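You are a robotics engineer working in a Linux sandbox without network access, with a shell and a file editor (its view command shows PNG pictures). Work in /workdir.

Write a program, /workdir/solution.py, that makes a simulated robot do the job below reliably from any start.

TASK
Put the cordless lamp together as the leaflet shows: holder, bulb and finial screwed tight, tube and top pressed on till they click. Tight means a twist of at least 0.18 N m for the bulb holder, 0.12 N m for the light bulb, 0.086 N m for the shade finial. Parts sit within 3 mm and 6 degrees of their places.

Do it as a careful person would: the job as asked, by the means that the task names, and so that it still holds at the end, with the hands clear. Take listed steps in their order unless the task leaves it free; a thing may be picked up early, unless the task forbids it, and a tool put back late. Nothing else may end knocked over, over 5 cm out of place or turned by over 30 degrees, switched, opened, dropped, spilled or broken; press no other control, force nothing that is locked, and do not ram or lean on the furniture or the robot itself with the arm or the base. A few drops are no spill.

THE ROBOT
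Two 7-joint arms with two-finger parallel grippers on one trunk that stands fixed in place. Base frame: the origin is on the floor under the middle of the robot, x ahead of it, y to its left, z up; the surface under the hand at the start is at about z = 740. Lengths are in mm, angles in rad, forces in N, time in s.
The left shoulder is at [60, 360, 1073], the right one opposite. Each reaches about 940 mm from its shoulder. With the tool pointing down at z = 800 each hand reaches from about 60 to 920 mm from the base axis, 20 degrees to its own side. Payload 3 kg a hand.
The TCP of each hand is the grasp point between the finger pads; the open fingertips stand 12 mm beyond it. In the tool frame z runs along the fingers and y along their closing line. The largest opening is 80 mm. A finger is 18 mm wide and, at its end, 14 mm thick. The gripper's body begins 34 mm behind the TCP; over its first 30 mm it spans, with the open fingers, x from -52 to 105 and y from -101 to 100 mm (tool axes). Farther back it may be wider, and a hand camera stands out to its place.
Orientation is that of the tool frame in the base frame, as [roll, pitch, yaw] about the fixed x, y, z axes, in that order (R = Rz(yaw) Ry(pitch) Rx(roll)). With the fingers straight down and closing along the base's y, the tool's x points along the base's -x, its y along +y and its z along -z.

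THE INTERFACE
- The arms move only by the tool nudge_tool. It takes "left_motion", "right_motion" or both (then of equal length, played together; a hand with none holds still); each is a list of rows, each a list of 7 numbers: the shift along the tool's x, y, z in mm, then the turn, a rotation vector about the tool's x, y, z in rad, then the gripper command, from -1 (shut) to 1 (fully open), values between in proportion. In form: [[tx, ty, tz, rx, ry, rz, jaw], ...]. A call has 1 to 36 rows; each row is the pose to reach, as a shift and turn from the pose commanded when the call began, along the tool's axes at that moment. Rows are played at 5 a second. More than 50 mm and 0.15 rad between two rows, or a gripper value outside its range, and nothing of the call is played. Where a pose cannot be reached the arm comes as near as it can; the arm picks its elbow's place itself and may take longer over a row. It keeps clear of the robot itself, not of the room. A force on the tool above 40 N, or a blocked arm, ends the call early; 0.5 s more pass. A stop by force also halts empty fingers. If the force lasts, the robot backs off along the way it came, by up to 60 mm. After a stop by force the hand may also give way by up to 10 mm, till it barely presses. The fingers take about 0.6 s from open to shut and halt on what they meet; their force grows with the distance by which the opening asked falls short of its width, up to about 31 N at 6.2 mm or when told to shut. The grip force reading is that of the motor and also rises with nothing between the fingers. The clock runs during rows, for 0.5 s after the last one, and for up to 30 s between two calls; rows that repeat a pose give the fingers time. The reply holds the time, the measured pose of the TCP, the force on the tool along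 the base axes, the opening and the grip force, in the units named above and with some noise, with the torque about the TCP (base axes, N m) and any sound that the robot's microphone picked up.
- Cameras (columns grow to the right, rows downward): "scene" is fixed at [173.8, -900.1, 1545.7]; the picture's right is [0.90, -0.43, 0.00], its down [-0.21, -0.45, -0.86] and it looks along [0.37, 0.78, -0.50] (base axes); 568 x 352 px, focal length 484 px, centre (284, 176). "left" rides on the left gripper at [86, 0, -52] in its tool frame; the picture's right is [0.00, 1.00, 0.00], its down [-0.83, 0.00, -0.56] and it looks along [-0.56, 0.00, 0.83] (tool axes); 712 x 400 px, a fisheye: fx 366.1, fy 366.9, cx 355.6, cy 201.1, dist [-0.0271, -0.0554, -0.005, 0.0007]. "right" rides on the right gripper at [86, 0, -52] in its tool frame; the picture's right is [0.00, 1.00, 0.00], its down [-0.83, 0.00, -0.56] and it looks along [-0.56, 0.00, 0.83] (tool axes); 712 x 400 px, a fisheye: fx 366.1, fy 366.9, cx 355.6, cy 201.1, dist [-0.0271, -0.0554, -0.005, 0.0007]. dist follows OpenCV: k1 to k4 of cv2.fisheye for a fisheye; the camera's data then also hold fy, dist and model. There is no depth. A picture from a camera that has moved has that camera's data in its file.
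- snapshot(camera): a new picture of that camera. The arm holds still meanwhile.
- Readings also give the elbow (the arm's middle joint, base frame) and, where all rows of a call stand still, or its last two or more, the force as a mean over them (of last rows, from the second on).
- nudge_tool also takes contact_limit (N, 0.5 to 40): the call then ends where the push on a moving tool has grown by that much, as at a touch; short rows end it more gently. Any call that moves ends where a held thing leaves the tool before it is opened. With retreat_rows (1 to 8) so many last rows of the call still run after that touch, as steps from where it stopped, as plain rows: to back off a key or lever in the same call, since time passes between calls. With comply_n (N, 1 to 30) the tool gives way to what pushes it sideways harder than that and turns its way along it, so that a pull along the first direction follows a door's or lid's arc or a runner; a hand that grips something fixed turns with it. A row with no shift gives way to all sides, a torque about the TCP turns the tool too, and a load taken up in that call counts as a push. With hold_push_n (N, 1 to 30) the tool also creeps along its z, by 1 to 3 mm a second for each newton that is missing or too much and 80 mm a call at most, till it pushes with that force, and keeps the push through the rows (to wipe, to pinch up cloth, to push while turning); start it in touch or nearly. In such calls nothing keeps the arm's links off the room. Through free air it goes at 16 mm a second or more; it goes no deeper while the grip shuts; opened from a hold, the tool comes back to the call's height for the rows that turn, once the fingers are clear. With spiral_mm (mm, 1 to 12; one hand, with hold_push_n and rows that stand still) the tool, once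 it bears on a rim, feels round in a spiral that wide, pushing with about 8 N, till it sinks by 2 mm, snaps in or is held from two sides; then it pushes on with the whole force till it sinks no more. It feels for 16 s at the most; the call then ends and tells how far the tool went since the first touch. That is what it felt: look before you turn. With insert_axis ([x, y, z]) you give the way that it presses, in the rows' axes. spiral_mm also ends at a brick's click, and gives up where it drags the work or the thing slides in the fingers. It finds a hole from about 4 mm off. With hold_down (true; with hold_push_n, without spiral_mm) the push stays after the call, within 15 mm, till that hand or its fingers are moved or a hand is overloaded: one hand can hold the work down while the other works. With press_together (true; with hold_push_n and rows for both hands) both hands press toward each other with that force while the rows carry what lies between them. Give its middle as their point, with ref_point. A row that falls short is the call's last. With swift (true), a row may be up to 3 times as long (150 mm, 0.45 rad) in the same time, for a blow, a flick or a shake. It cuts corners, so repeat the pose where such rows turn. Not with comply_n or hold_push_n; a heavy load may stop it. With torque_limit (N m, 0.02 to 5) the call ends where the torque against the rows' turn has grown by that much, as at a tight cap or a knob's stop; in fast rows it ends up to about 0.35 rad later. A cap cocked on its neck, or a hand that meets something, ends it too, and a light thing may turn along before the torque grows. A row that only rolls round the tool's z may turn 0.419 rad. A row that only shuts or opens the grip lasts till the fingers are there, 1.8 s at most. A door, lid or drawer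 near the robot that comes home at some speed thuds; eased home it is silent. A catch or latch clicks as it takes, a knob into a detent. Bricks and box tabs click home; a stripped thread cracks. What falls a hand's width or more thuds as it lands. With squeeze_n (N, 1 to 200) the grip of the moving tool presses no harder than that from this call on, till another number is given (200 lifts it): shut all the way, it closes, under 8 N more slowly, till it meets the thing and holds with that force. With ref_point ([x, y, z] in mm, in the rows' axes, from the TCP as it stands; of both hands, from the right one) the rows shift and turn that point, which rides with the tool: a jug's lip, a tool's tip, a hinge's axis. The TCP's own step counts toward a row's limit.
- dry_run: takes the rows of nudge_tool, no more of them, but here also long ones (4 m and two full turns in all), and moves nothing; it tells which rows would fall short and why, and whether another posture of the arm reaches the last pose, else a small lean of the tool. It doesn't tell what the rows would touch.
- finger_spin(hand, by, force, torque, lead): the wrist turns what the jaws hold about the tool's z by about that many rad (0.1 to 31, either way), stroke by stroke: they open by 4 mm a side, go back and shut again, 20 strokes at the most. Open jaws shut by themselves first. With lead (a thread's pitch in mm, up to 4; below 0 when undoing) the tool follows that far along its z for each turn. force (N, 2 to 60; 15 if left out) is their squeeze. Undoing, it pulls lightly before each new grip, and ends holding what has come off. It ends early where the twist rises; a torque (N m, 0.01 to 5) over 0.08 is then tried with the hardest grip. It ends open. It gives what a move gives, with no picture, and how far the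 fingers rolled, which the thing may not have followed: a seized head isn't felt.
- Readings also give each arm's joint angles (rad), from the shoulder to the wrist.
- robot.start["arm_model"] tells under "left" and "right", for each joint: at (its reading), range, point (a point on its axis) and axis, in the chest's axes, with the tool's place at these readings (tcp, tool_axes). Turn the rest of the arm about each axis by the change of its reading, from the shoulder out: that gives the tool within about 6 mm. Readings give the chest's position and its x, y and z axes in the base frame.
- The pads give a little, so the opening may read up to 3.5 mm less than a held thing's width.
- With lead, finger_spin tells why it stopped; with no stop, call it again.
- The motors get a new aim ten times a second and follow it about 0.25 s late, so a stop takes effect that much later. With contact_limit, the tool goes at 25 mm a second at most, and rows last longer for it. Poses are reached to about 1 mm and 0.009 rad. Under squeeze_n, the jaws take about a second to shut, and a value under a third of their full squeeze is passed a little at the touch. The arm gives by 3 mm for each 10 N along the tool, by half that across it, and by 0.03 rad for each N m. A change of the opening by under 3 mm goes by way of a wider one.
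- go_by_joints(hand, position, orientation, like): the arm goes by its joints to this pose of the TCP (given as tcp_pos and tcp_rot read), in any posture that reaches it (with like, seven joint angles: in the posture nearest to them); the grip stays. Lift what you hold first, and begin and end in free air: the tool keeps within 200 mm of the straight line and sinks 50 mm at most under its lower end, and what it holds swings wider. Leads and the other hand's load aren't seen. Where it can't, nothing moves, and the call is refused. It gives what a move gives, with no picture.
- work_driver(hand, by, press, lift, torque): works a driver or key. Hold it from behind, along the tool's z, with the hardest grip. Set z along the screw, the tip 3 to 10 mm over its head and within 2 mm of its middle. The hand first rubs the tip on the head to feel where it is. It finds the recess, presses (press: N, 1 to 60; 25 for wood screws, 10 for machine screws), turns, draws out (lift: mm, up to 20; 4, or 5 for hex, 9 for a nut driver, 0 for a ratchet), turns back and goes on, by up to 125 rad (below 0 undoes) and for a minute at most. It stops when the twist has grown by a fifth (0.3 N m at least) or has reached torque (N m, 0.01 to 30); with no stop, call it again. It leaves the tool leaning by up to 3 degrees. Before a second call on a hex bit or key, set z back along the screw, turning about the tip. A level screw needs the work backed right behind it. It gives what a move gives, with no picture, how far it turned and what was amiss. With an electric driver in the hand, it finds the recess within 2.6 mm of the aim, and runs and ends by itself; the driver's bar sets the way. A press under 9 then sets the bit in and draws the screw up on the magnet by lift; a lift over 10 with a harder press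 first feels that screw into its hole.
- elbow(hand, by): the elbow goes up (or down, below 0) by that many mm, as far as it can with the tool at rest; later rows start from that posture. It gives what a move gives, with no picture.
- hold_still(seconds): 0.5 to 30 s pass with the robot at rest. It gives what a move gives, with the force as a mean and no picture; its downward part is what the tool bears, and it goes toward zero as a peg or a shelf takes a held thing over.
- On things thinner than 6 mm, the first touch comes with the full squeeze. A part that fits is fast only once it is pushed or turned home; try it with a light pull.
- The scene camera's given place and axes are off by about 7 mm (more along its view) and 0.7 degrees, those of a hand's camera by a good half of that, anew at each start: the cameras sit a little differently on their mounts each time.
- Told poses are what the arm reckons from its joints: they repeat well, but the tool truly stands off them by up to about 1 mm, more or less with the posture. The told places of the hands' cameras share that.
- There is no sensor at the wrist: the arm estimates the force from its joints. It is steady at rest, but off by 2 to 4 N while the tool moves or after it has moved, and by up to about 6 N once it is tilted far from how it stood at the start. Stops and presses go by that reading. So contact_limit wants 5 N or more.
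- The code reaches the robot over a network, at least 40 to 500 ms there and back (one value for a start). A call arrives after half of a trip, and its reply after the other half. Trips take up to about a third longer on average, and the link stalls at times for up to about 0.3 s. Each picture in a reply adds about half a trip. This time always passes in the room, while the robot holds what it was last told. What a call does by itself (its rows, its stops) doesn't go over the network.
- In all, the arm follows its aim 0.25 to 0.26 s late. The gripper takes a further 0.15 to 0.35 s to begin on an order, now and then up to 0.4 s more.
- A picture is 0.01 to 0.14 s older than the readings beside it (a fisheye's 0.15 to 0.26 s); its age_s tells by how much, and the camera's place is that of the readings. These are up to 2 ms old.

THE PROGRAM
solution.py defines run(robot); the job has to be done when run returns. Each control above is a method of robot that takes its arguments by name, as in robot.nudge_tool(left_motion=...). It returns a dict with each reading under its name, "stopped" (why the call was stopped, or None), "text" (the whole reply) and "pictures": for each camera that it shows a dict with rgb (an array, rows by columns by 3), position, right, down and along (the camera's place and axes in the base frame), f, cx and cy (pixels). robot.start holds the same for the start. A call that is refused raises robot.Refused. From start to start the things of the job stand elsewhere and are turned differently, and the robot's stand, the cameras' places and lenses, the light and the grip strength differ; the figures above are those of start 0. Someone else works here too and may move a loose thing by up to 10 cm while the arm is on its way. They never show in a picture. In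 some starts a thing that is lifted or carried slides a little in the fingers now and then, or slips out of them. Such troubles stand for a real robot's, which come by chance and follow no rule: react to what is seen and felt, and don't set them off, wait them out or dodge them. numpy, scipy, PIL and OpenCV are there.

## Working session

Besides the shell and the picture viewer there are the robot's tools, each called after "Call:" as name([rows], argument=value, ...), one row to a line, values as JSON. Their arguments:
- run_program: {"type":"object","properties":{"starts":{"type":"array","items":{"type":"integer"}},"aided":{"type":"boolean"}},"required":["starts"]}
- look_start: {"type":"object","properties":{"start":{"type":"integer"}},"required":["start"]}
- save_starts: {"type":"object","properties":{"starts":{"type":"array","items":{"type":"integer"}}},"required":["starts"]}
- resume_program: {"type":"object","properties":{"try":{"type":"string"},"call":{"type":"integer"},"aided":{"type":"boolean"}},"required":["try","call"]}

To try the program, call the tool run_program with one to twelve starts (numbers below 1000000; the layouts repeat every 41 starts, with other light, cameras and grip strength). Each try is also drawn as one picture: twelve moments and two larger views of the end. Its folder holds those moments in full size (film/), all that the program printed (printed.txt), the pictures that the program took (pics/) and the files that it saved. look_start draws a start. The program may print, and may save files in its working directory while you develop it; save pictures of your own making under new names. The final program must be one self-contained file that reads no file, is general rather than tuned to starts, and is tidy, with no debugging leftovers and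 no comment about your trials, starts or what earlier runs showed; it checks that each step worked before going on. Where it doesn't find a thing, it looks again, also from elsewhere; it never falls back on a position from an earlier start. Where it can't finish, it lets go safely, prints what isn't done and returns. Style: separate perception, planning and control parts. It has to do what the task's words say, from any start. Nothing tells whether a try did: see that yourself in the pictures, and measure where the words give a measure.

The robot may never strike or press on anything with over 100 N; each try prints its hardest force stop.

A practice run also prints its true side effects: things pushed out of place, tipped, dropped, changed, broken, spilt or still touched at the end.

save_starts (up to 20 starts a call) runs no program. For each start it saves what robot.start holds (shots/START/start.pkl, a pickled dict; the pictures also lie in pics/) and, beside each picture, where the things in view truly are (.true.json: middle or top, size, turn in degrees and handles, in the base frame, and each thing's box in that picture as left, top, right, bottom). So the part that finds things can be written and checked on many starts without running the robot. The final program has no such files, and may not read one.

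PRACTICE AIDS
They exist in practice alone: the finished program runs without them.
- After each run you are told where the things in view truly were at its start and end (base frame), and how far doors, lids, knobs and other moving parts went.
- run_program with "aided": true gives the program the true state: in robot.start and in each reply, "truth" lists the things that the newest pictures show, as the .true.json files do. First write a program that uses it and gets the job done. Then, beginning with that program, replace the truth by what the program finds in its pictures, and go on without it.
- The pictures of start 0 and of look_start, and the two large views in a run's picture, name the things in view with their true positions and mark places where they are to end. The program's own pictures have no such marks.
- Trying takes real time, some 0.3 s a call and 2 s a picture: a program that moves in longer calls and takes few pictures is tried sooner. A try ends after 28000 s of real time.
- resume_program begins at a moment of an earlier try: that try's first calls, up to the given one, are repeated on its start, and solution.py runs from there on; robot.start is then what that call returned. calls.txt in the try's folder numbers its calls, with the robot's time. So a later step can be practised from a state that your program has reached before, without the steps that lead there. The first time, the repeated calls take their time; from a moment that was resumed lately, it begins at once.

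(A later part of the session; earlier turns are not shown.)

Call:
run_program(starts=[12,13,14,15,16,17,18,19], aided=true)

```text
start 12: the program ran to its end; ended at 1043 s after 431 calls; force stops 0; side effects: none; picture: runs/023_start12/film.png
truly, at the start (base frame, mm): seat disc middle [591.0, 86.0, 747.0], turned 99.0 degrees; pear vase middle [705.0, 235.0, 769.0], turned -126.0 degrees; spacer ring middle [579.0, 461.0, 745.0], turned -50.0 degrees; round bead middle [812.0, -43.0, 757.0], turned 41.0 degrees; gallery dish middle [601.0, 285.0, 747.0], turned -12.0 degrees; lamp shade middle [927.0, -242.0, 794.0], turned -7.0 degrees; bulb holder middle [625.0, 360.0, 756.0], turned -110.0 degrees; light bulb middle [841.0, 195.0, 770.0], turned -67.0 degrees; opal tube middle [821.0, 269.0, 785.0], turned 6.0 degrees; studded top middle [467.0, -10.0, 762.0], turned 73.0 degrees; shade finial middle [712.0, -47.0, 754.0], turned -165.0 degrees; lamp foot middle [728.0, 100.0, 816.0], turned -90.0 degrees; espresso cup middle [710.0, -400.0, 768.0], turned -90.0 degrees; leaflet middle [987.0, 100.0, 873.0], turned -90.0 degrees
truly, at the end (base frame, mm): seat disc middle [728.0, 99.0, 768.0], turned 121.0 degrees; pear vase middle [729.0, 99.0, 804.0], turned -134.0 degrees; spacer ring middle [728.0, 100.0, 838.0], turned -38.0 degrees; round bead middle [727.0, 99.0, 861.0], turned 35.0 degrees; gallery dish middle [728.0, 99.0, 885.0], turned -56.0 degrees; lamp shade middle [729.0, 99.0, 946.0], turned -54.0 degrees; opal tube middle [728.0, 99.0, 927.0], turned 21.0 degrees; studded top middle [728.0, 99.0, 987.0], turned 94.0 degrees; shade finial middle [728.0, 99.0, 1014.0], turned 71.0 degrees; espresso spoon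 middle [607.0, -487.0, 755.0], turned -90.0 degrees; espresso spoon middle [643.0, -487.0, 755.0], turned -90.0 degrees
The lamp is together.

start 13: the program ran to its end; ended at 906 s after 355 calls; force stops 0; side effects: none; picture: runs/023_start13/film.png
truly, at the start (base frame, mm): seat disc middle [481.0, -127.0, 747.0], turned 140.0 degrees; pear vase middle [554.0, 226.0, 769.0], turned 123.0 degrees; spacer ring middle [841.0, 282.0, 745.0], turned 31.0 degrees; round bead middle [604.0, 108.0, 757.0], turned -61.0 degrees; gallery dish middle [650.0, 355.0, 747.0], turned -22.0 degrees; lamp shade middle [709.0, -347.0, 794.0], turned 144.0 degrees; bulb holder middle [643.0, 209.0, 756.0], turned -72.0 degrees; light bulb middle [495.0, -208.0, 770.0], turned 139.0 degrees; opal tube middle [650.0, -173.0, 785.0], turned 6.0 degrees; studded top middle [427.0, -376.0, 762.0], turned -108.0 degrees; shade finial middle [389.0, -206.0, 754.0], turned -97.0 degrees; lamp foot middle [678.0, -50.0, 816.0], turned -90.0 degrees; leaflet middle [937.0, -50.0, 873.0], turned -90.0 degrees
truly, at the end (base frame, mm): seat disc middle [677.0, -50.0, 768.0], turned 170.0 degrees; pear vase middle [678.0, -50.0, 804.0], turned 119.0 degrees; spacer ring middle [677.0, -50.0, 838.0], turned 17.0 degrees; round bead middle [678.0, -49.0, 861.0], turned -76.0 degrees; lamp shade middle [676.0, -51.0, 946.0], turned 169.0 degrees; opal tube middle [677.0, -50.0, 927.0], turned -30.0 degrees; studded top middle [677.0, -50.0, 987.0], turned -79.0 degrees; shade finial middle [677.0, -50.0, 1014.0], turned -67.0 degrees; espresso spoon middle [557.0, -637.0, 755.0], turned -90.0 degrees; espresso spoon middle [593.0, -637.0, 755.0], turned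 -90.0 degrees; espresso cup middle [660.0, -550.0, 768.0], turned -90.0 degrees
The lamp is together.

start 14: the program ran to its end; ended at 889 s after 342 calls; force stops 0; side effects: none; picture: runs/023_start14/film.png
truly, at the start (base frame, mm): seat disc middle [691.0, 304.0, 747.0], turned 61.0 degrees; pear vase middle [617.0, 582.0, 769.0], turned 115.0 degrees; spacer ring middle [591.0, 439.0, 745.0], turned -138.0 degrees; round bead middle [666.0, 414.0, 757.0], turned -74.0 degrees; gallery dish middle [496.0, 372.0, 747.0], turned 13.0 degrees; lamp shade middle [712.0, -152.0, 794.0], turned -168.0 degrees; bulb holder middle [618.0, 313.0, 756.0], turned 25.0 degrees; light bulb middle [662.0, 14.0, 770.0], turned 73.0 degrees; opal tube middle [489.0, 275.0, 785.0], turned -156.0 degrees; studded top middle [438.0, -32.0, 762.0], turned -78.0 degrees; shade finial middle [484.0, -166.0, 754.0], turned 117.0 degrees; lamp foot middle [678.0, 150.0, 816.0], turned -90.0 degrees; espresso cup middle [660.0, -350.0, 768.0], turned -90.0 degrees
truly, at the end (base frame, mm): seat disc middle [677.0, 149.0, 768.0], turned 63.0 degrees; pear vase middle [678.0, 148.0, 804.0], turned 75.0 degrees; spacer ring middle [678.0, 149.0, 838.0], turned -150.0 degrees; round bead middle [678.0, 149.0, 861.0], turned -112.0 degrees; gallery dish middle [678.0, 149.0, 885.0], turned 68.0 degrees; lamp shade middle [678.0, 148.0, 946.0], turned -145.0 degrees; opal tube middle [678.0, 149.0, 927.0], turned -164.0 degrees; studded top middle [678.0, 149.0, 987.0], turned -81.0 degrees; shade finial middle [678.0, 149.0, 1014.0], turned 134.0 degrees; espresso spoon middle [557.0, -437.0, 755.0], turned -90.0 degrees; espresso spoon middle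 [593.0, -437.0, 755.0], turned -90.0 degrees; espresso cup middle [660.0, -456.0, 768.0], turned -90.0 degrees; espresso cup middle [660.0, -350.0, 768.0], turned -90.0 degrees
The lamp is together.

start 15: the program ran to its end; ended at 942 s after 385 calls; force stops 0; side effects: none; picture: runs/023_start15/film.png
truly, at the start (base frame, mm): seat disc middle [471.0, 56.0, 747.0], turned 55.0 degrees; pear vase middle [637.0, 232.0, 769.0], turned 97.0 degrees; spacer ring middle [553.0, 308.0, 745.0], turned -65.0 degrees; round bead middle [690.0, 426.0, 757.0], turned 178.0 degrees; gallery dish middle [831.0, 332.0, 747.0], turned -60.0 degrees; lamp shade middle [707.0, -258.0, 794.0], turned -71.0 degrees; bulb holder middle [636.0, 348.0, 756.0], turned -74.0 degrees; light bulb middle [527.0, -21.0, 770.0], turned 44.0 degrees; opal tube middle [710.0, -79.0, 785.0], turned 96.0 degrees; studded top middle [542.0, -223.0, 762.0], turned 87.0 degrees; shade finial middle [519.0, -147.0, 754.0], turned 137.0 degrees; lamp foot middle [678.0, 50.0, 816.0], turned -90.0 degrees; espresso cup middle [660.0, -450.0, 768.0], turned -90.0 degrees; sugar pot lid middle [743.0, -482.0, 753.0], turned -90.0 degrees; leaflet middle [937.0, 50.0, 873.0], turned -90.0 degrees; espresso spoon middle [593.0, -537.0, 755.0], turned -90.0 degrees
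truly, at the end (base frame, mm): seat disc middle [679.0, 50.0, 768.0], turned 84.0 degrees; pear vase middle [679.0, 50.0, 804.0], turned 113.0 degrees; spacer ring middle [679.0, 50.0, 838.0], turned -116.0 degrees; round bead middle [679.0, 50.0, 861.0], turned 145.0 degrees; gallery dish middle [679.0, 50.0, 885.0], turned -100.0 degrees; lamp shade middle [680.0, 51.0, 946.0], turned -45.0 degrees; opal tube middle [679.0, 50.0, 927.0], turned 61.0 degrees; studded top middle [679.0, 50.0, 987.0], turned 97.0 degrees; shade finial middle [679.0, 50.0, 1014.0], turned 116.0 degrees; espresso spoon middle [557.0, -537.0, 755.0], turned -90.0 degrees; espresso spoon middle [593.0, -537.0, 755.0], turned -90.0 degrees; espresso cup middle [660.0, -450.0, 768.0], turned -90.0 degrees; espresso cup middle [660.0, -556.0, 768.0], turned -90.0 degrees
The lamp is together.

start 16: the program ran to its end; ended at 930 s after 389 calls; force stops 0; side effects: none; picture: runs/023_start16/film.png
truly, at the start (base frame, mm): seat disc middle [507.0, -4.0, 747.0], turned -82.0 degrees; pear vase middle [727.0, 168.0, 769.0], turned 90.0 degrees; spacer ring middle [666.0, 250.0, 745.0], turned 19.0 degrees; round bead middle [558.0, 112.0, 757.0], turned 26.0 degrees; gallery dish middle [743.0, 388.0, 747.0], turned 126.0 degrees; lamp shade middle [806.0, -291.0, 794.0], turned -100.0 degrees; bulb holder middle [839.0, 312.0, 756.0], turned 31.0 degrees; light bulb middle [456.0, -113.0, 770.0], turned 63.0 degrees; opal tube middle [642.0, -313.0, 785.0], turned -4.0 degrees; studded top middle [592.0, -409.0, 762.0], turned -132.0 degrees; shade finial middle [686.0, -150.0, 754.0], turned 110.0 degrees; lamp foot middle [678.0, 0.0, 816.0], turned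 -90.0 degrees; espresso cup middle [660.0, -500.0, 768.0], turned -90.0 degrees; sugar pot lid middle [743.0, -532.0, 753.0], turned -90.0 degrees; leaflet middle [881.0, 54.0, 873.0], turned -90.0 degrees; espresso spoon middle [593.0, -587.0, 755.0], turned -90.0 degrees
truly, at the end (base frame, mm): seat disc middle [678.0, 0.0, 768.0], turned -26.0 degrees; pear vase middle [678.0, 0.0, 804.0], turned 60.0 degrees; spacer ring middle [678.0, 0.0, 838.0], turned -2.0 degrees; round bead middle [678.0, 1.0, 861.0], turned 20.0 degrees; gallery dish middle [678.0, 1.0, 885.0], turned 93.0 degrees; lamp shade middle [678.0, 0.0, 946.0], turned -76.0 degrees; bulb holder middle [678.0, 0.0, 898.0], turned -12.0 degrees; light bulb middle [678.0, 0.0, 932.0], turned -108.0 degrees; opal tube middle [678.0, 1.0, 927.0], turned 21.0 degrees; studded top middle [678.0, 1.0, 987.0], turned -97.0 degrees; shade finial middle [678.0, 1.0, 1014.0], turned 33.0 degrees; espresso spoon middle [557.0, -587.0, 755.0], turned -90.0 degrees; espresso spoon middle [593.0, -587.0, 755.0], turned -90.0 degrees; espresso cup middle [660.0, -500.0, 768.0], turned -90.0 degrees; espresso cup middle [660.0, -606.0, 768.0], turned -90.0 degrees
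The lamp is together.

start 17: the program ran to its end; ended at 915 s after 383 calls; force stops 0; side effects: none; picture: runs/023_start17/film.png
truly, at the start (base frame, mm): seat disc middle [549.0, 399.0, 747.0], turned 39.0 degrees; pear vase middle [810.0, 337.0, 769.0], turned 72.0 degrees; spacer ring middle [671.0, 231.0, 745.0], turned 155.0 degrees; round bead middle [620.0, 313.0, 757.0], turned 51.0 degrees; gallery dish middle [541.0, 184.0, 747.0], turned 85.0 degrees; lamp shade middle [753.0, -212.0, 794.0], turned -156.0 degrees; bulb holder middle [807.0, 416.0, 756.0], turned -43.0 degrees; light bulb middle [534.0, -73.0, 770.0], turned -93.0 degrees; opal tube middle [779.0, 249.0, 785.0], turned -95.0 degrees; studded top middle [503.0, 70.0, 762.0], turned -57.0 degrees; shade finial middle [446.0, -120.0, 754.0], turned -91.0 degrees; lamp foot middle [728.0, 100.0, 816.0], turned -90.0 degrees; espresso cup middle [710.0, -400.0, 768.0], turned -90.0 degrees
truly, at the end (base frame, mm): seat disc middle [728.0, 99.0, 768.0], turned 43.0 degrees; pear vase middle [729.0, 99.0, 804.0], turned 18.0 degrees; spacer ring middle [728.0, 99.0, 838.0], turned 161.0 degrees; round bead middle [727.0, 99.0, 861.0], turned 169.0 degrees; lamp shade middle [727.0, 99.0, 946.0], turned -133.0 degrees; opal tube middle [728.0, 99.0, 927.0], turned -138.0 degrees; studded top middle [728.0, 99.0, 987.0], turned -45.0 degrees; shade finial middle [728.0, 99.0, 1014.0], turned -73.0 degrees; espresso spoon middle [607.0, -487.0, 755.0], turned -90.0 degrees; espresso spoon middle [643.0, -487.0, 755.0], turned -90.0 degrees
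The lamp is together.

start 18: the program ran to its end; ended at 936 s after 390 calls; force stops 0; side effects: none; picture: runs/023_start18/film.png
truly, at the start (base frame, mm): seat disc middle [692.0, 271.0, 747.0], turned -24.0 degrees; pear vase middle [762.0, 381.0, 769.0], turned 44.0 degrees; spacer ring middle [531.0, 334.0, 745.0], turned 154.0 degrees; round bead middle [734.0, -99.0, 757.0], turned 118.0 degrees; gallery dish middle [714.0, 188.0, 747.0], turned -174.0 degrees; lamp shade middle [731.0, -295.0, 794.0], turned -94.0 degrees; bulb holder middle [544.0, 164.0, 756.0], turned -58.0 degrees; light bulb middle [497.0, 69.0, 770.0], turned -100.0 degrees; opal tube middle [605.0, 156.0, 785.0], turned -176.0 degrees; studded top middle [525.0, -347.0, 762.0], turned -85.0 degrees; shade finial middle [512.0, -145.0, 754.0], turned -11.0 degrees; lamp foot middle [678.0, 50.0, 816.0], turned -90.0 degrees; espresso cup middle [660.0, -450.0, 768.0], turned -90.0 degrees; leaflet middle [937.0, 50.0, 873.0], turned -90.0 degrees; sugar pot lid middle [743.0, -482.0, 753.0], turned -90.0 degrees
truly, at the end (base frame, mm): seat disc middle [677.0, 51.0, 768.0], turned -61.0 degrees; pear vase middle [678.0, 51.0, 804.0], turned 16.0 degrees; spacer ring middle [678.0, 51.0, 838.0], turned 131.0 degrees; round bead middle [678.0, 52.0, 861.0], turned 116.0 degrees; gallery dish middle [678.0, 51.0, 885.0], turned -65.0 degrees; lamp shade middle [678.0, 52.0, 946.0], turned -67.0 degrees; light bulb middle [677.0, 51.0, 932.0], turned 86.0 degrees; opal tube middle [678.0, 51.0, 927.0], turned -169.0 degrees; studded top middle [678.0, 51.0, 987.0], turned -53.0 degrees; shade finial middle [678.0, 51.0, 1014.0], turned -33.0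 degrees; espresso spoon middle [557.0, -537.0, 755.0], turned -90.0 degrees; espresso spoon middle [593.0, -537.0, 755.0], turned -90.0 degrees; espresso cup middle [660.0, -450.0, 768.0], turned -90.0 degrees; espresso cup middle [660.0, -556.0, 768.0], turned -90.0 degrees
The lamp is together.

start 19: the program ran to its end; ended at 959 s after 400 calls; force stops 0; side effects: none; picture: runs/023_start19/film.png
truly, at the start (base frame, mm): seat disc middle [559.0, 69.0, 747.0], turned -83.0 degrees; pear vase middle [688.0, 192.0, 769.0], turned 92.0 degrees; spacer ring middle [644.0, 68.0, 745.0], turned 20.0 degrees; round bead middle [804.0, 268.0, 757.0], turned -47.0 degrees; gallery dish middle [535.0, 239.0, 747.0], turned -97.0 degrees; lamp shade middle [688.0, -380.0, 794.0], turned -87.0 degrees; bulb holder middle [565.0, 163.0, 756.0], turned -177.0 degrees; light bulb middle [692.0, -169.0, 770.0], turned 75.0 degrees; opal tube middle [531.0, -135.0, 785.0], turned -24.0 degrees; studded top middle [511.0, -265.0, 762.0], turned 53.0 degrees; shade finial middle [836.0, 10.0, 754.0], turned -108.0 degrees; lamp foot middle [728.0, -50.0, 816.0], turned -90.0 degrees; espresso cup middle [710.0, -550.0, 768.0], turned -90.0 degrees
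truly, at the end (base frame, mm): seat disc middle [728.0, -50.0, 768.0], turned -118.0 degrees; pear vase middle [728.0, -51.0, 804.0], turned 76.0 degrees; spacer ring middle [727.0, -50.0, 838.0], turned -53.0 degrees; round bead middle [727.0, -49.0, 861.0], turned -68.0 degrees; gallery dish middle [728.0, -50.0, 885.0], turned -67.0 degrees; lamp shade middle [728.0, -50.0, 946.0], turned -55.0 degrees; opal tube middle [728.0, -50.0, 927.0], turned -25.0 degrees; studded top middle [728.0, -50.0, 987.0], turned 80.0 degrees; shade finial middle [728.0, -50.0, 1014.0], turned 93.0 degrees; espresso spoon middle [607.0, -637.0, 755.0], turned -90.0 degrees; espresso spoon middle [643.0, -637.0, 755.0], turned -90.0 degrees
The lamp is together.
```

```bash
cd /workdir && python3 dev/brief.py 023; ls runs/023_start12; ls runs/023_start12/film
```

```text
== 023_start12
    disc(l c0.2) vase(l c0.3) ring(l c0.1) bead(r c2.1 t-16) [spiral#144] dish(l c0.4) holder(l c0.0) tube(l c3.2 shift) bulb(l c4.5 t-8 shift) bulb(l c0.0) tube(l c0.0) top(l c0.0) shade(r c7.9 t-30 shift) shade(l c0.0) finial(r c5.7 t-8 shift) finial(l c0.0) | end 1042.7 s elbow y 377 j3 0.63 swings 21
== 023_start13
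    disc(l c0.8) vase(l c0.0) ring(l c0.7 t-8) bead(r c0.0) dish(l c0.0) holder(l c0.0) bulb(r c0.1) tube(r c0.4) top(r c0.8) shade(r c0.0) finial(l c0.0) | end 906.2 s elbow y 375 j3 0.62 swings 19
== 023_start14
    disc(l c0.4) vase(l c0.0) ring(l c0.3) bead(l c0.0) dish(l c1.0) holder(l c0.2) bulb(l c0.3) tube(l c0.0) top(l c0.1) shade(r c1.5 t-16) finial(l c0.0) | end 888.8 s elbow y 415 j3 0.64 swings 15
== 023_start15
    disc(l c0.2) vase(l c0.1) ring(l c0.1) bead(l c0.2) dish(l c0.6) [search#150]
   !! #156 ! install Setback the gallery dish was not where it had been
    dish(l c0.1) holder(l c0.0) bulb(l c0.1) tube(r c0.8) top(l c0.3) shade(r c0.0) finial(r c0.4) | end 941.8 s elbow y 377 j3 0.65 swings 21
== 023_start16
    disc(l c0.3) [search#48]
   !! #59 ! install Setback the seat disc was not where it had been
    disc(r c3.6 t-23) vase(l c0.0) ring(l c0.0) bead(l c0.0) dish(l c0.0) holder(l c6.3 t-23 shift) holder(l c0.0) bulb(l c0.0) tube(r c0.0) top(r c0.0) shade(r c0.0) finial(r c2.7) | end 930.2 s elbow y 429 j3 0.65 swings 19
== 023_start17
    disc(l c0.1) vase(l c3.0) ring(l c0.6) bead(l c0.0) [search#125]
   !! #137 ! install Slipped the round bead has slipped out
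    bead(l c6.2 t-24 shift) bead(l c0.0) dish(l c0.1) holder(l c0.0) bulb(l c0.1) tube(l c0.1) top(l c0.0) shade(r c1.5 t-16) finial(l c0.0) | end 915.5 s elbow y 385 j3 0.77 swings 17
== 023_start18
    disc(l c0.5) [search#48]
   !! #54 ! install Setback the seat disc was not where it had been
    disc(l c0.1) [spiral#72] vase(l c0.0) ring(l c0.1) bead(r c0.3) dish(l c1.1) tube(l c3.0 shift) holder(l c0.3) [spiral#224] bulb(l c0.0) tube(l c0.0) top(r c0.1) shade(r c0.0) finial(r c0.3) | end 936.3 s elbow y 378 j3 0.64 swings 21
== 023_start19
    finial(l c7.5 t-23 shift) [search#42]
   !! #48 ! install Setback the shade finial was not where it had been
    disc(r c0.2) vase(l c0.5) ring(r c0.3) bead(l c0.5) dish(l c0.9) holder(l c0.6) bulb(r c0.4) tube(r c0.0) top(r c0.2) finial(l c6.5 t-16 shift) shade(r c0.0) finial(r c0.0) | end 958.6 s elbow y 372 j3 0.7 swings 22
calls.txt
film
film.png
log.pkl
out.txt
pics
printed.txt
solution.py
00_0s.png
01_37s.png
02_65s.png
03_105s.png
04_157s.png
05_196s.png
06_276s.png
07_369s.png
08_559s.png
09_784s.png
10_895s.png
11_1043s.png
```

View /workdir/runs/023_start12/film.png

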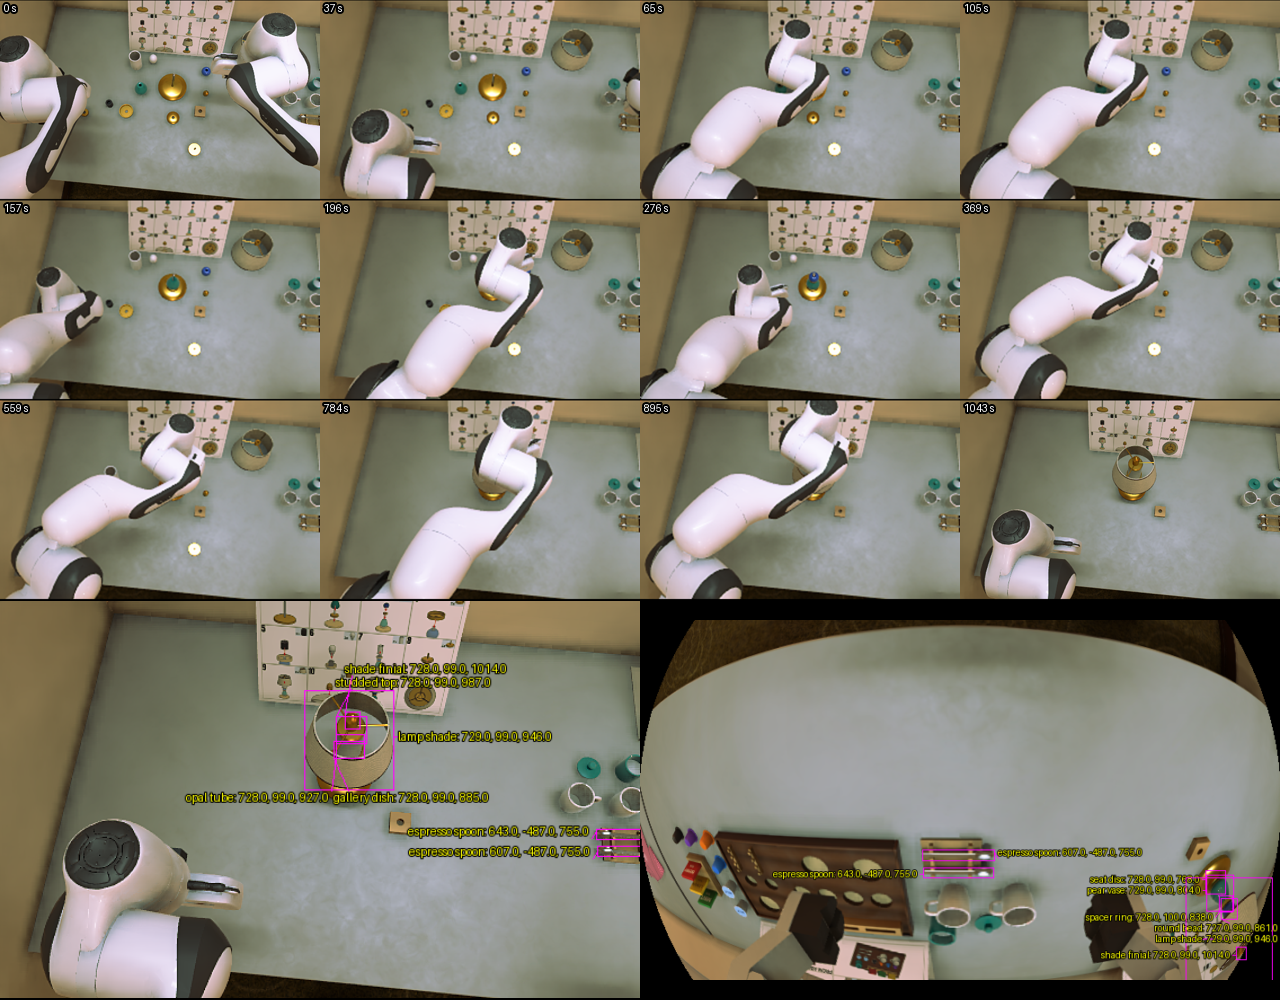

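Call:
run_program(starts=[41,42,43,44,45,46,47,48,49,50,51,52], aided=true)

```text
start 41: the program ran to its end; ended at 982 s after 396 calls; force stops 0; side effects: none; picture: runs/024_start41/film.png
truly, at the start (base frame, mm): seat disc middle [826.0, 554.0, 747.0], turned 2.0 degrees; pear vase middle [881.0, 281.0, 769.0], turned -6.0 degrees; spacer ring middle [567.0, 293.0, 745.0], turned -135.0 degrees; round bead middle [572.0, 374.0, 757.0], turned -81.0 degrees; gallery dish middle [785.0, 387.0, 747.0], turned -75.0 degrees; lamp shade middle [874.0, -197.0, 794.0], turned 177.0 degrees; bulb holder middle [642.0, 273.0, 756.0], turned 41.0 degrees; light bulb middle [624.0, 101.0, 770.0], turned 5.0 degrees; opal tube middle [787.0, 290.0, 785.0], turned 117.0 degrees; studded top middle [760.0, -33.0, 762.0], turned 162.0 degrees; shade finial middle [540.0, -30.0, 754.0], turned -128.0 degrees; lamp foot middle [778.0, 150.0, 816.0], turned -90.0 degrees
truly, at the end (base frame, mm): seat disc middle [778.0, 150.0, 768.0], turned -29.0 degrees; pear vase middle [778.0, 150.0, 804.0], turned -17.0 degrees; spacer ring middle [779.0, 150.0, 838.0], turned -115.0 degrees; round bead middle [778.0, 149.0, 861.0], turned -86.0 degrees; gallery dish middle [778.0, 150.0, 885.0], turned -96.0 degrees; lamp shade middle [779.0, 149.0, 946.0], turned 161.0 degrees; opal tube middle [778.0, 150.0, 927.0], turned 106.0 degrees; studded top middle [778.0, 150.0, 987.0], turned 104.0 degrees; shade finial middle [778.0, 150.0, 1014.0], turned -137.0 degrees; espresso spoon middle [657.0, -437.0, 755.0], turned -90.0 degrees
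The lamp is together.

start 42: the program ran to its end; ended at 1092 s after 526 calls; force stops 0; side effects: none; picture: runs/024_start42/film.png
truly, at the start (base frame, mm): seat disc middle [810.0, 86.0, 747.0], turned 111.0 degrees; pear vase middle [706.0, 149.0, 769.0], turned -6.0 degrees; spacer ring middle [865.0, 278.0, 745.0], turned -87.0 degrees; round bead middle [650.0, -62.0, 757.0], turned 141.0 degrees; gallery dish middle [561.0, -48.0, 747.0], turned 105.0 degrees; lamp shade middle [870.0, -356.0, 794.0], turned -70.0 degrees; bulb holder middle [684.0, 261.0, 756.0], turned 152.0 degrees; light bulb middle [572.0, -185.0, 770.0], turned -95.0 degrees; opal tube middle [838.0, -178.0, 785.0], turned 16.0 degrees; studded top middle [696.0, -321.0, 762.0], turned 52.0 degrees; shade finial middle [590.0, -422.0, 754.0], turned -145.0 degrees; lamp foot middle [778.0, -50.0, 816.0], turned -90.0 degrees
truly, at the end (base frame, mm): seat disc middle [763.0, -90.0, 768.0], turned 66.0 degrees; pear vase middle [762.0, -90.0, 804.0], turned -27.0 degrees; spacer ring middle [762.0, -89.0, 838.0], turned -108.0 degrees; round bead middle [762.0, -89.0, 861.0], turned -151.0 degrees; gallery dish middle [762.0, -89.0, 885.0], turned 75.0 degrees; lamp shade middle [870.0, -356.0, 794.0], turned -70.0 degrees; opal tube middle [762.0, -89.0, 927.0], turned 39.0 degrees; studded top middle [762.0, -89.0, 988.0], turned 100.0 degrees; shade finial middle [590.0, -422.0, 754.0], turned -145.0 degrees
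Not done: studded top, lamp shade, shade finial (no arm can take the studded top).

start 43: the program ran to its end; ended at 983 s after 412 calls; force stops 0; side effects: none; picture: runs/024_start43/film.png
truly, at the start (base frame, mm): seat disc middle [627.0, 353.0, 747.0], turned -85.0 degrees; pear vase middle [789.0, 347.0, 769.0], turned 48.0 degrees; spacer ring middle [675.0, 435.0, 745.0], turned -113.0 degrees; round bead middle [722.0, 516.0, 757.0], turned -32.0 degrees; gallery dish middle [643.0, 220.0, 747.0], turned -146.0 degrees; lamp shade middle [723.0, -234.0, 794.0], turned -98.0 degrees; bulb holder middle [514.0, 411.0, 756.0], turned -6.0 degrees; light bulb middle [615.0, -67.0, 770.0], turned 111.0 degrees; opal tube middle [736.0, -19.0, 785.0], turned 99.0 degrees; studded top middle [835.0, 14.0, 762.0], turned -97.0 degrees; shade finial middle [582.0, 42.0, 754.0], turned 59.0 degrees; espresso spoon middle [607.0, -487.0, 755.0], turned -90.0 degrees; espresso spoon middle [643.0, -487.0, 755.0], turned -90.0 degrees; espresso cup middle [710.0, -506.0, 768.0], turned -90.0 degrees; espresso cup middle [710.0, -400.0, 768.0], turned -90.0 degrees
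truly, at the end (base frame, mm): seat disc middle [728.0, 100.0, 768.0], turned -121.0 degrees; pear vase middle [729.0, 100.0, 804.0], turned 26.0 degrees; spacer ring middle [728.0, 100.0, 838.0], turned 173.0 degrees; round bead middle [729.0, 99.0, 861.0], turned -63.0 degrees; lamp shade middle [729.0, 101.0, 946.0], turned -76.0 degrees; opal tube middle [729.0, 100.0, 927.0], turned 94.0 degrees; studded top middle [729.0, 100.0, 987.0], turned 131.0 degrees; shade finial middle [729.0, 100.0, 1014.0], turned 83.0 degrees; espresso spoon middle [607.0, -487.0, 755.0], turned -90.0 degrees; espresso spoon middle [643.0, -487.0, 755.0], turned -90.0 degrees
The lamp is together.

start 44: the program ran to its end; ended at 1006 s after 378 calls; force stops 0; side effects: none; picture: runs/024_start44/film.png
truly, at the start (base frame, mm): seat disc middle [464.0, 275.0, 747.0], turned 16.0 degrees; pear vase middle [637.0, 320.0, 769.0], turned -27.0 degrees; spacer ring middle [778.0, 178.0, 745.0], turned 70.0 degrees; round bead middle [740.0, 300.0, 757.0], turned 121.0 degrees; gallery dish middle [650.0, 197.0, 747.0], turned 178.0 degrees; lamp shade middle [750.0, -327.0, 794.0], turned -167.0 degrees; bulb holder middle [547.0, 8.0, 756.0], turned 79.0 degrees; light bulb middle [583.0, -241.0, 770.0], turned -2.0 degrees; opal tube middle [480.0, 58.0, 785.0], turned 35.0 degrees; studded top middle [441.0, -354.0, 762.0], turned 10.0 degrees; shade finial middle [720.0, -181.0, 754.0], turned -123.0 degrees; lamp foot middle [678.0, 0.0, 816.0], turned -90.0 degrees; leaflet middle [924.0, 20.0, 873.0], turned -91.0 degrees
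truly, at the end (base frame, mm): seat disc middle [679.0, -1.0, 768.0], turned -1.0 degrees; pear vase middle [679.0, -1.0, 804.0], turned -53.0 degrees; spacer ring middle [679.0, -1.0, 838.0], turned 41.0 degrees; round bead middle [679.0, -1.0, 861.0], turned 96.0 degrees; gallery dish middle [679.0, -1.0, 885.0], turned 163.0 degrees; lamp shade middle [678.0, 0.0, 946.0], turned -147.0 degrees; light bulb middle [679.0, -1.0, 932.0], turned -146.0 degrees; opal tube middle [679.0, -1.0, 927.0], turned 41.0 degrees; studded top middle [679.0, -1.0, 987.0], turned 39.0 degrees; shade finial middle [679.0, -1.0, 1014.0], turned 179.0 degrees; espresso spoon middle [557.0, -587.0, 755.0], turned -90.0 degrees; espresso spoon middle [593.0, -587.0, 755.0], turned -90.0 degrees; espresso cup middle [660.0, -500.0, 768.0], turned -90.0 degrees; espresso cup middle [660.0, -606.0, 768.0], turned -90.0 degrees
The lamp is together.

start 45: the program ran to its end; ended at 933 s after 431 calls; force stops 8, the hardest at 56 N; side effects: lamp finial is still touched; lamp shade is still touched; picture: runs/024_start45/film.png
truly, at the start (base frame, mm): seat disc middle [755.0, 177.0, 747.0], turned 7.0 degrees; pear vase middle [603.0, 91.0, 769.0], turned 14.0 degrees; spacer ring middle [480.0, 145.0, 745.0], turned -149.0 degrees; round bead middle [734.0, -167.0, 757.0], turned -53.0 degrees; gallery dish middle [714.0, 277.0, 747.0], turned -47.0 degrees; lamp shade middle [738.0, -325.0, 794.0], turned -90.0 degrees; bulb holder middle [609.0, 191.0, 756.0], turned -153.0 degrees; light bulb middle [713.0, 95.0, 770.0], turned -160.0 degrees; opal tube middle [456.0, -8.0, 785.0], turned -111.0 degrees; studded top middle [651.0, -175.0,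 762.0], turned -10.0 degrees; shade finial middle [616.0, -352.0, 754.0], turned 107.0 degrees; lamp foot middle [678.0, -50.0, 816.0], turned -90.0 degrees; espresso cup middle [660.0, -550.0, 768.0], turned -90.0 degrees; leaflet middle [937.0, -50.0, 873.0], turned -90.0 degrees
truly, at the end (base frame, mm): seat disc middle [678.0, -51.0, 768.0], turned 66.0 degrees; pear vase middle [678.0, -50.0, 804.0], turned 9.0 degrees; spacer ring middle [678.0, -50.0, 838.0], turned -169.0 degrees; round bead middle [678.0, -52.0, 861.0], turned 53.0 degrees; gallery dish middle [678.0, -50.0, 885.0], turned -71.0 degrees; lamp shade middle [743.0, -279.0, 794.0], turned -73.0 degrees; light bulb middle [678.0, -51.0, 932.0], turned 58.0 degrees; opal tube middle [678.0, -50.0, 928.0], turned -69.0 degrees; studded top middle [743.0, -279.0, 830.0], turned -37.0 degrees; shade finial middle [743.0, -279.0, 862.0], turned 119.0 degrees; lamp foot middle [678.0, -51.0, 816.0], turned -88.0 degrees; espresso cup middle [660.0, -550.0, 768.0], turned -90.0 degrees; leaflet middle [937.0, -50.0, 873.0], turned -90.0 degrees; sugar pot lid middle [743.0, -582.0, 753.0], turned -90.0 degrees; sugar pot middle [743.0, -667.0, 762.0], turned -90.0 degrees
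Not done: shade finial (the shade finial cannot be set down).

start 46: the program ran to its end; ended at 918 s after 373 calls; force stops 0; side effects: none; picture: runs/024_start46/film.png
truly, at the start (base frame, mm): seat disc middle [630.0, 221.0, 747.0], turned 140.0 degrees; pear vase middle [628.0, 388.0, 769.0], turned -13.0 degrees; spacer ring middle [681.0, 454.0, 745.0], turned 86.0 degrees; round bead middle [798.0, 318.0, 757.0], turned 89.0 degrees; gallery dish middle [524.0, 482.0, 747.0], turned 48.0 degrees; lamp shade middle [713.0, -181.0, 794.0], turned -82.0 degrees; bulb holder middle [845.0, 396.0, 756.0], turned 49.0 degrees; light bulb middle [544.0, 148.0, 770.0], turned 6.0 degrees; opal tube middle [456.0, -136.0, 785.0], turned -120.0 degrees; studded top middle [760.0, -34.0, 762.0], turned 6.0 degrees; shade finial middle [484.0, -49.0, 754.0], turned 122.0 degrees
truly, at the end (base frame, mm): seat disc middle [729.0, 100.0, 768.0], turned 117.0 degrees; pear vase middle [729.0, 100.0, 804.0], turned -39.0 degrees; spacer ring middle [728.0, 100.0, 838.0], turned 55.0 degrees; round bead middle [728.0, 100.0, 861.0], turned 40.0 degrees; lamp shade middle [729.0, 100.0, 946.0], turned -42.0 degrees; opal tube middle [728.0, 100.0, 927.0], turned -89.0 degrees; studded top middle [728.0, 100.0, 987.0], turned 145.0 degrees; shade finial middle [728.0, 100.0, 1014.0], turned 115.0 degrees; espresso spoon middle [607.0, -487.0, 755.0], turned -90.0 degrees; espresso spoon middle [643.0, -487.0, 755.0], turned -90.0 degrees
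The lamp is together.

start 47: the program ran to its end; ended at 888 s after 357 calls; force stops 0; side effects: none; picture: runs/024_start47/film.png
truly, at the start (base frame, mm): seat disc middle [695.0, 210.0, 747.0], turned 36.0 degrees; pear vase middle [793.0, 353.0, 769.0], turned -86.0 degrees; spacer ring middle [518.0, 424.0, 745.0], turned -83.0 degrees; round bead middle [710.0, 501.0, 757.0], turned 121.0 degrees; gallery dish middle [494.0, -36.0, 747.0], turned 20.0 degrees; lamp shade middle [738.0, -225.0, 794.0], turned -90.0 degrees; bulb holder middle [527.0, 257.0, 756.0], turned 99.0 degrees; light bulb middle [546.0, -143.0, 770.0], turned 97.0 degrees; opal tube middle [568.0, -362.0, 785.0], turned 73.0 degrees; studded top middle [535.0, -215.0, 762.0], turned 77.0 degrees; shade finial middle [721.0, -104.0, 754.0], turned -15.0 degrees; lamp foot middle [678.0, 50.0, 816.0], turned -90.0 degrees; espresso cup middle [660.0, -450.0, 768.0], turned -90.0 degrees
truly, at the end (base frame, mm): seat disc middle [679.0, 49.0, 768.0], turned 21.0 degrees; pear vase middle [677.0, 49.0, 804.0], turned -104.0 degrees; spacer ring middle [679.0, 49.0, 838.0], turned -127.0 degrees; round bead middle [679.0, 49.0, 861.0], turned 94.0 degrees; gallery dish middle [678.0, 49.0, 885.0], turned 18.0 degrees; lamp shade middle [679.0, 49.0, 946.0], turned -68.0 degrees; bulb holder middle [678.0, 49.0, 898.0], turned 63.0 degrees; light bulb middle [678.0, 49.0, 932.0], turned -117.0 degrees; opal tube middle [678.0, 49.0, 927.0], turned 106.0 degrees; studded top middle [678.0, 49.0, 987.0], turned 78.0 degrees; shade finial middle [678.0, 49.0, 1014.0], turned -91.0 degrees; espresso spoon middle [557.0, -537.0, 755.0], turned -90.0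 degrees; espresso spoon middle [593.0, -537.0, 755.0], turned -90.0 degrees; espresso cup middle [660.0, -450.0, 768.0], turned -90.0 degrees; espresso cup middle [660.0, -556.0, 768.0], turned -90.0 degrees
The lamp is together.

start 48: the program ran to its end; ended at 944 s after 391 calls; force stops 0; side effects: none; picture: runs/024_start48/film.png
truly, at the start (base frame, mm): seat disc middle [740.0, 396.0, 747.0], turned -154.0 degrees; pear vase middle [591.0, 127.0, 769.0], turned 162.0 degrees; spacer ring middle [785.0, 149.0, 745.0], turned 76.0 degrees; round bead middle [609.0, 237.0, 757.0], turned -127.0 degrees; gallery dish middle [505.0, -65.0, 747.0], turned 64.0 degrees; lamp shade middle [676.0, -248.0, 794.0], turned -88.0 degrees; bulb holder middle [497.0, 343.0, 756.0], turned -144.0 degrees; light bulb middle [443.0, -234.0, 770.0], turned -72.0 degrees; opal tube middle [675.0, -387.0, 785.0], turned -154.0 degrees; studded top middle [493.0, -156.0, 762.0], turned 166.0 degrees; shade finial middle [758.0, -109.0, 754.0], turned 1.0 degrees; lamp foot middle [678.0, 0.0, 816.0], turned -90.0 degrees; espresso cup middle [660.0, -500.0, 768.0], turned -90.0 degrees
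truly, at the end (base frame, mm): seat disc middle [680.0, -1.0, 768.0], turned 172.0 degrees; pear vase middle [680.0, 0.0, 804.0], turned 149.0 degrees; spacer ring middle [680.0, 0.0, 838.0], turned 41.0 degrees; round bead middle [680.0, -1.0, 861.0], turned -147.0 degrees; gallery dish middle [679.0, -1.0, 885.0], turned 90.0 degrees; lamp shade middle [680.0, -1.0, 946.0], turned -70.0 degrees; bulb holder middle [679.0, -1.0, 898.0], turned 167.0 degrees; light bulb middle [679.0, -1.0, 932.0], turned 167.0 degrees; opal tube middle [679.0, -1.0, 927.0], turned 164.0 degrees; studded top middle [679.0, -1.0, 987.0], turned 171.0 degrees; shade finial middle [679.0, -1.0, 1014.0], turned -60.0 degrees; espresso spoon middle [557.0, -587.0, 755.0], turned -90.0 degrees; espresso spoon middle [593.0, -587.0, 755.0], turned -90.0 degrees; espresso cup middle [660.0, -500.0, 768.0], turned -90.0 degrees; espresso cup middle [660.0, -606.0, 768.0], turned -90.0 degrees
The lamp is together.

start 49: the program ran to its end; ended at 1124 s after 489 calls; force stops 0; side effects: none; picture: runs/024_start49/film.png
truly, at the start (base frame, mm): seat disc middle [431.0, 178.0, 747.0], turned 103.0 degrees; pear vase middle [650.0, 585.0, 769.0], turned 161.0 degrees; spacer ring middle [751.0, 386.0, 745.0], turned 128.0 degrees; round bead middle [649.0, 22.0, 757.0], turned -89.0 degrees; gallery dish middle [614.0, 296.0, 747.0], turned -131.0 degrees; lamp shade middle [824.0, -205.0, 794.0], turned 19.0 degrees; bulb holder middle [598.0, 421.0, 756.0], turned -85.0 degrees; light bulb middle [600.0, -81.0, 770.0], turned 157.0 degrees; opal tube middle [560.0, 148.0, 785.0], turned 162.0 degrees; studded top middle [448.0, -50.0, 762.0], turned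 -169.0 degrees; shade finial middle [470.0, 57.0, 754.0], turned 112.0 degrees; lamp foot middle [678.0, 150.0, 816.0], turned -90.0 degrees; espresso cup middle [660.0, -350.0, 768.0], turned -90.0 degrees
truly, at the end (base frame, mm): seat disc middle [678.0, 150.0, 768.0], turned 113.0 degrees; pear vase middle [678.0, 150.0, 804.0], turned 122.0 degrees; spacer ring middle [678.0, 150.0, 838.0], turned 108.0 degrees; round bead middle [679.0, 150.0, 861.0], turned -153.0 degrees; gallery dish middle [678.0, 150.0, 885.0], turned -128.0 degrees; lamp shade middle [678.0, 150.0, 946.0], turned 47.0 degrees; opal tube middle [678.0, 150.0, 927.0], turned 150.0 degrees; studded top middle [678.0, 150.0, 987.0], turned -126.0 degrees; shade finial middle [678.0, 150.0, 1014.0], turned 93.0 degrees; espresso spoon middle [557.0, -437.0, 755.0], turned -90.0 degrees; espresso spoon middle [593.0, -437.0, 755.0], turned -90.0 degrees; espresso cup middle [660.0, -456.0, 768.0], turned -90.0 degrees; espresso cup middle [660.0, -350.0, 768.0], turned -90.0 degrees
The lamp is together.

start 50: the program ran to its end; ended at 1021 s after 379 calls; force stops 0; side effects: none; picture: runs/024_start50/film.png
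truly, at the start (base frame, mm): seat disc middle [577.0, -14.0, 747.0], turned -56.0 degrees; pear vase middle [682.0, 285.0, 769.0], turned 89.0 degrees; spacer ring middle [651.0, 133.0, 745.0], turned 156.0 degrees; round bead middle [613.0, -107.0, 757.0], turned -25.0 degrees; gallery dish middle [778.0, 108.0, 747.0], turned 100.0 degrees; lamp shade middle [829.0, -394.0, 794.0], turned -83.0 degrees; bulb holder middle [761.0, 378.0, 756.0], turned 115.0 degrees; light bulb middle [518.0, -156.0, 770.0], turned -103.0 degrees; opal tube middle [840.0, -12.0, 785.0], turned 112.0 degrees; studded top middle [616.0, -262.0, 762.0], turned -159.0 degrees; shade finial middle [689.0, -345.0, 754.0], turned 7.0 degrees; lamp foot middle [728.0, -50.0, 816.0], turned -90.0 degrees
truly, at the end (base frame, mm): seat disc middle [729.0, -49.0, 768.0], turned -96.0 degrees; pear vase middle [729.0, -49.0, 804.0], turned 48.0 degrees; spacer ring middle [729.0, -49.0, 838.0], turned 139.0 degrees; round bead middle [728.0, -49.0, 861.0], turned 57.0 degrees; gallery dish middle [728.0, -49.0, 885.0], turned 86.0 degrees; lamp shade middle [728.0, -49.0, 946.0], turned -55.0 degrees; bulb holder middle [729.0, -50.0, 898.0], turned 63.0 degrees; light bulb middle [729.0, -50.0, 932.0], turned 75.0 degrees; opal tube middle [728.0, -49.0, 927.0], turned 143.0 degrees; studded top middle [728.0, -49.0, 987.0], turned 155.0 degrees; shade finial middle [728.0, -49.0, 1014.0], turned 16.0 degrees; espresso spoon middle [607.0, -637.0, 755.0], turned -90.0 degrees; espresso spoon middle [643.0, -637.0, 755.0], turned -90.0 degrees
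The lamp is together.

start 51: the program ran to its end; ended at 887 s after 365 calls; force stops 0; side effects: none; picture: runs/024_start51/film.png
truly, at the start (base frame, mm): seat disc middle [790.0, 444.0, 747.0], turned 149.0 degrees; pear vase middle [675.0, 352.0, 769.0], turned 122.0 degrees; spacer ring middle [707.0, 232.0, 745.0], turned -92.0 degrees; round bead middle [563.0, 46.0, 757.0], turned -149.0 degrees; gallery dish middle [538.0, 244.0, 747.0], turned 79.0 degrees; lamp shade middle [716.0, -259.0, 794.0], turned 165.0 degrees; bulb holder middle [704.0, 154.0, 756.0], turned 82.0 degrees; light bulb middle [664.0, -110.0, 770.0], turned 80.0 degrees; opal tube middle [442.0, 140.0, 785.0], turned -65.0 degrees; studded top middle [540.0, -372.0, 762.0], turned 110.0 degrees; shade finial middle [773.0, -97.0, 754.0], turned 145.0 degrees; lamp foot middle [678.0, 50.0, 816.0], turned -90.0 degrees
truly, at the end (base frame, mm): seat disc middle [677.0, 50.0, 768.0], turned 128.0 degrees; pear vase middle [677.0, 50.0, 804.0], turned 97.0 degrees; spacer ring middle [678.0, 50.0, 838.0], turned -93.0 degrees; round bead middle [677.0, 51.0, 861.0], turned -159.0 degrees; gallery dish middle [677.0, 50.0, 885.0], turned 50.0 degrees; lamp shade middle [678.0, 51.0, 946.0], turned -169.0 degrees; light bulb middle [678.0, 50.0, 932.0], turned -59.0 degrees; opal tube middle [677.0, 50.0, 927.0], turned -62.0 degrees; studded top middle [677.0, 50.0, 987.0], turned 144.0 degrees; shade finial middle [677.0, 50.0, 1014.0], turned 25.0 degrees; espresso spoon middle [557.0, -537.0, 755.0], turned -90.0 degrees; espresso spoon middle [593.0, -537.0, 755.0], turned -90.0 degrees; espresso cup middle [660.0, -450.0, 768.0], turned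 -90.0 degrees; espresso cup middle [660.0, -556.0, 768.0], turned -90.0 degrees
The lamp is together.

start 52: the program ran to its end; ended at 979 s after 393 calls; force stops 0; side effects: none; picture: runs/024_start52/film.png
truly, at the start (base frame, mm): seat disc middle [582.0, -66.0, 747.0], turned -103.0 degrees; pear vase middle [843.0, 455.0, 769.0], turned 8.0 degrees; spacer ring middle [580.0, 182.0, 745.0], turned -69.0 degrees; round bead middle [539.0, 383.0, 757.0], turned 124.0 degrees; gallery dish middle [649.0, 538.0, 747.0], turned -95.0 degrees; lamp shade middle [751.0, -141.0, 794.0], turned -92.0 degrees; bulb holder middle [617.0, 383.0, 756.0], turned -81.0 degrees; light bulb middle [734.0, 317.0, 770.0], turned 15.0 degrees; opal tube middle [486.0, -121.0, 785.0], turned -107.0 degrees; studded top middle [590.0, 90.0, 762.0], turned 53.0 degrees; shade finial middle [851.0, 58.0, 754.0], turned 158.0 degrees; lamp foot middle [728.0, 150.0, 816.0], turned -90.0 degrees; espresso cup middle [710.0, -350.0, 768.0], turned -90.0 degrees
truly, at the end (base frame, mm): seat disc middle [728.0, 148.0, 768.0], turned 40.0 degrees; pear vase middle [728.0, 149.0, 804.0], turned -15.0 degrees; spacer ring middle [728.0, 149.0, 838.0], turned -36.0 degrees; round bead middle [728.0, 149.0, 861.0], turned 105.0 degrees; lamp shade middle [728.0, 148.0, 946.0], turned -41.0 degrees; opal tube middle [728.0, 149.0, 927.0], turned -76.0 degrees; studded top middle [728.0, 149.0, 987.0], turned 108.0 degrees; shade finial middle [728.0, 149.0, 1014.0], turned -105.0 degrees; espresso spoon middle [607.0, -437.0, 755.0], turned -90.0 degrees; espresso spoon middle [643.0, -437.0, 755.0], turned -90.0 degrees
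The lamp is together.
```

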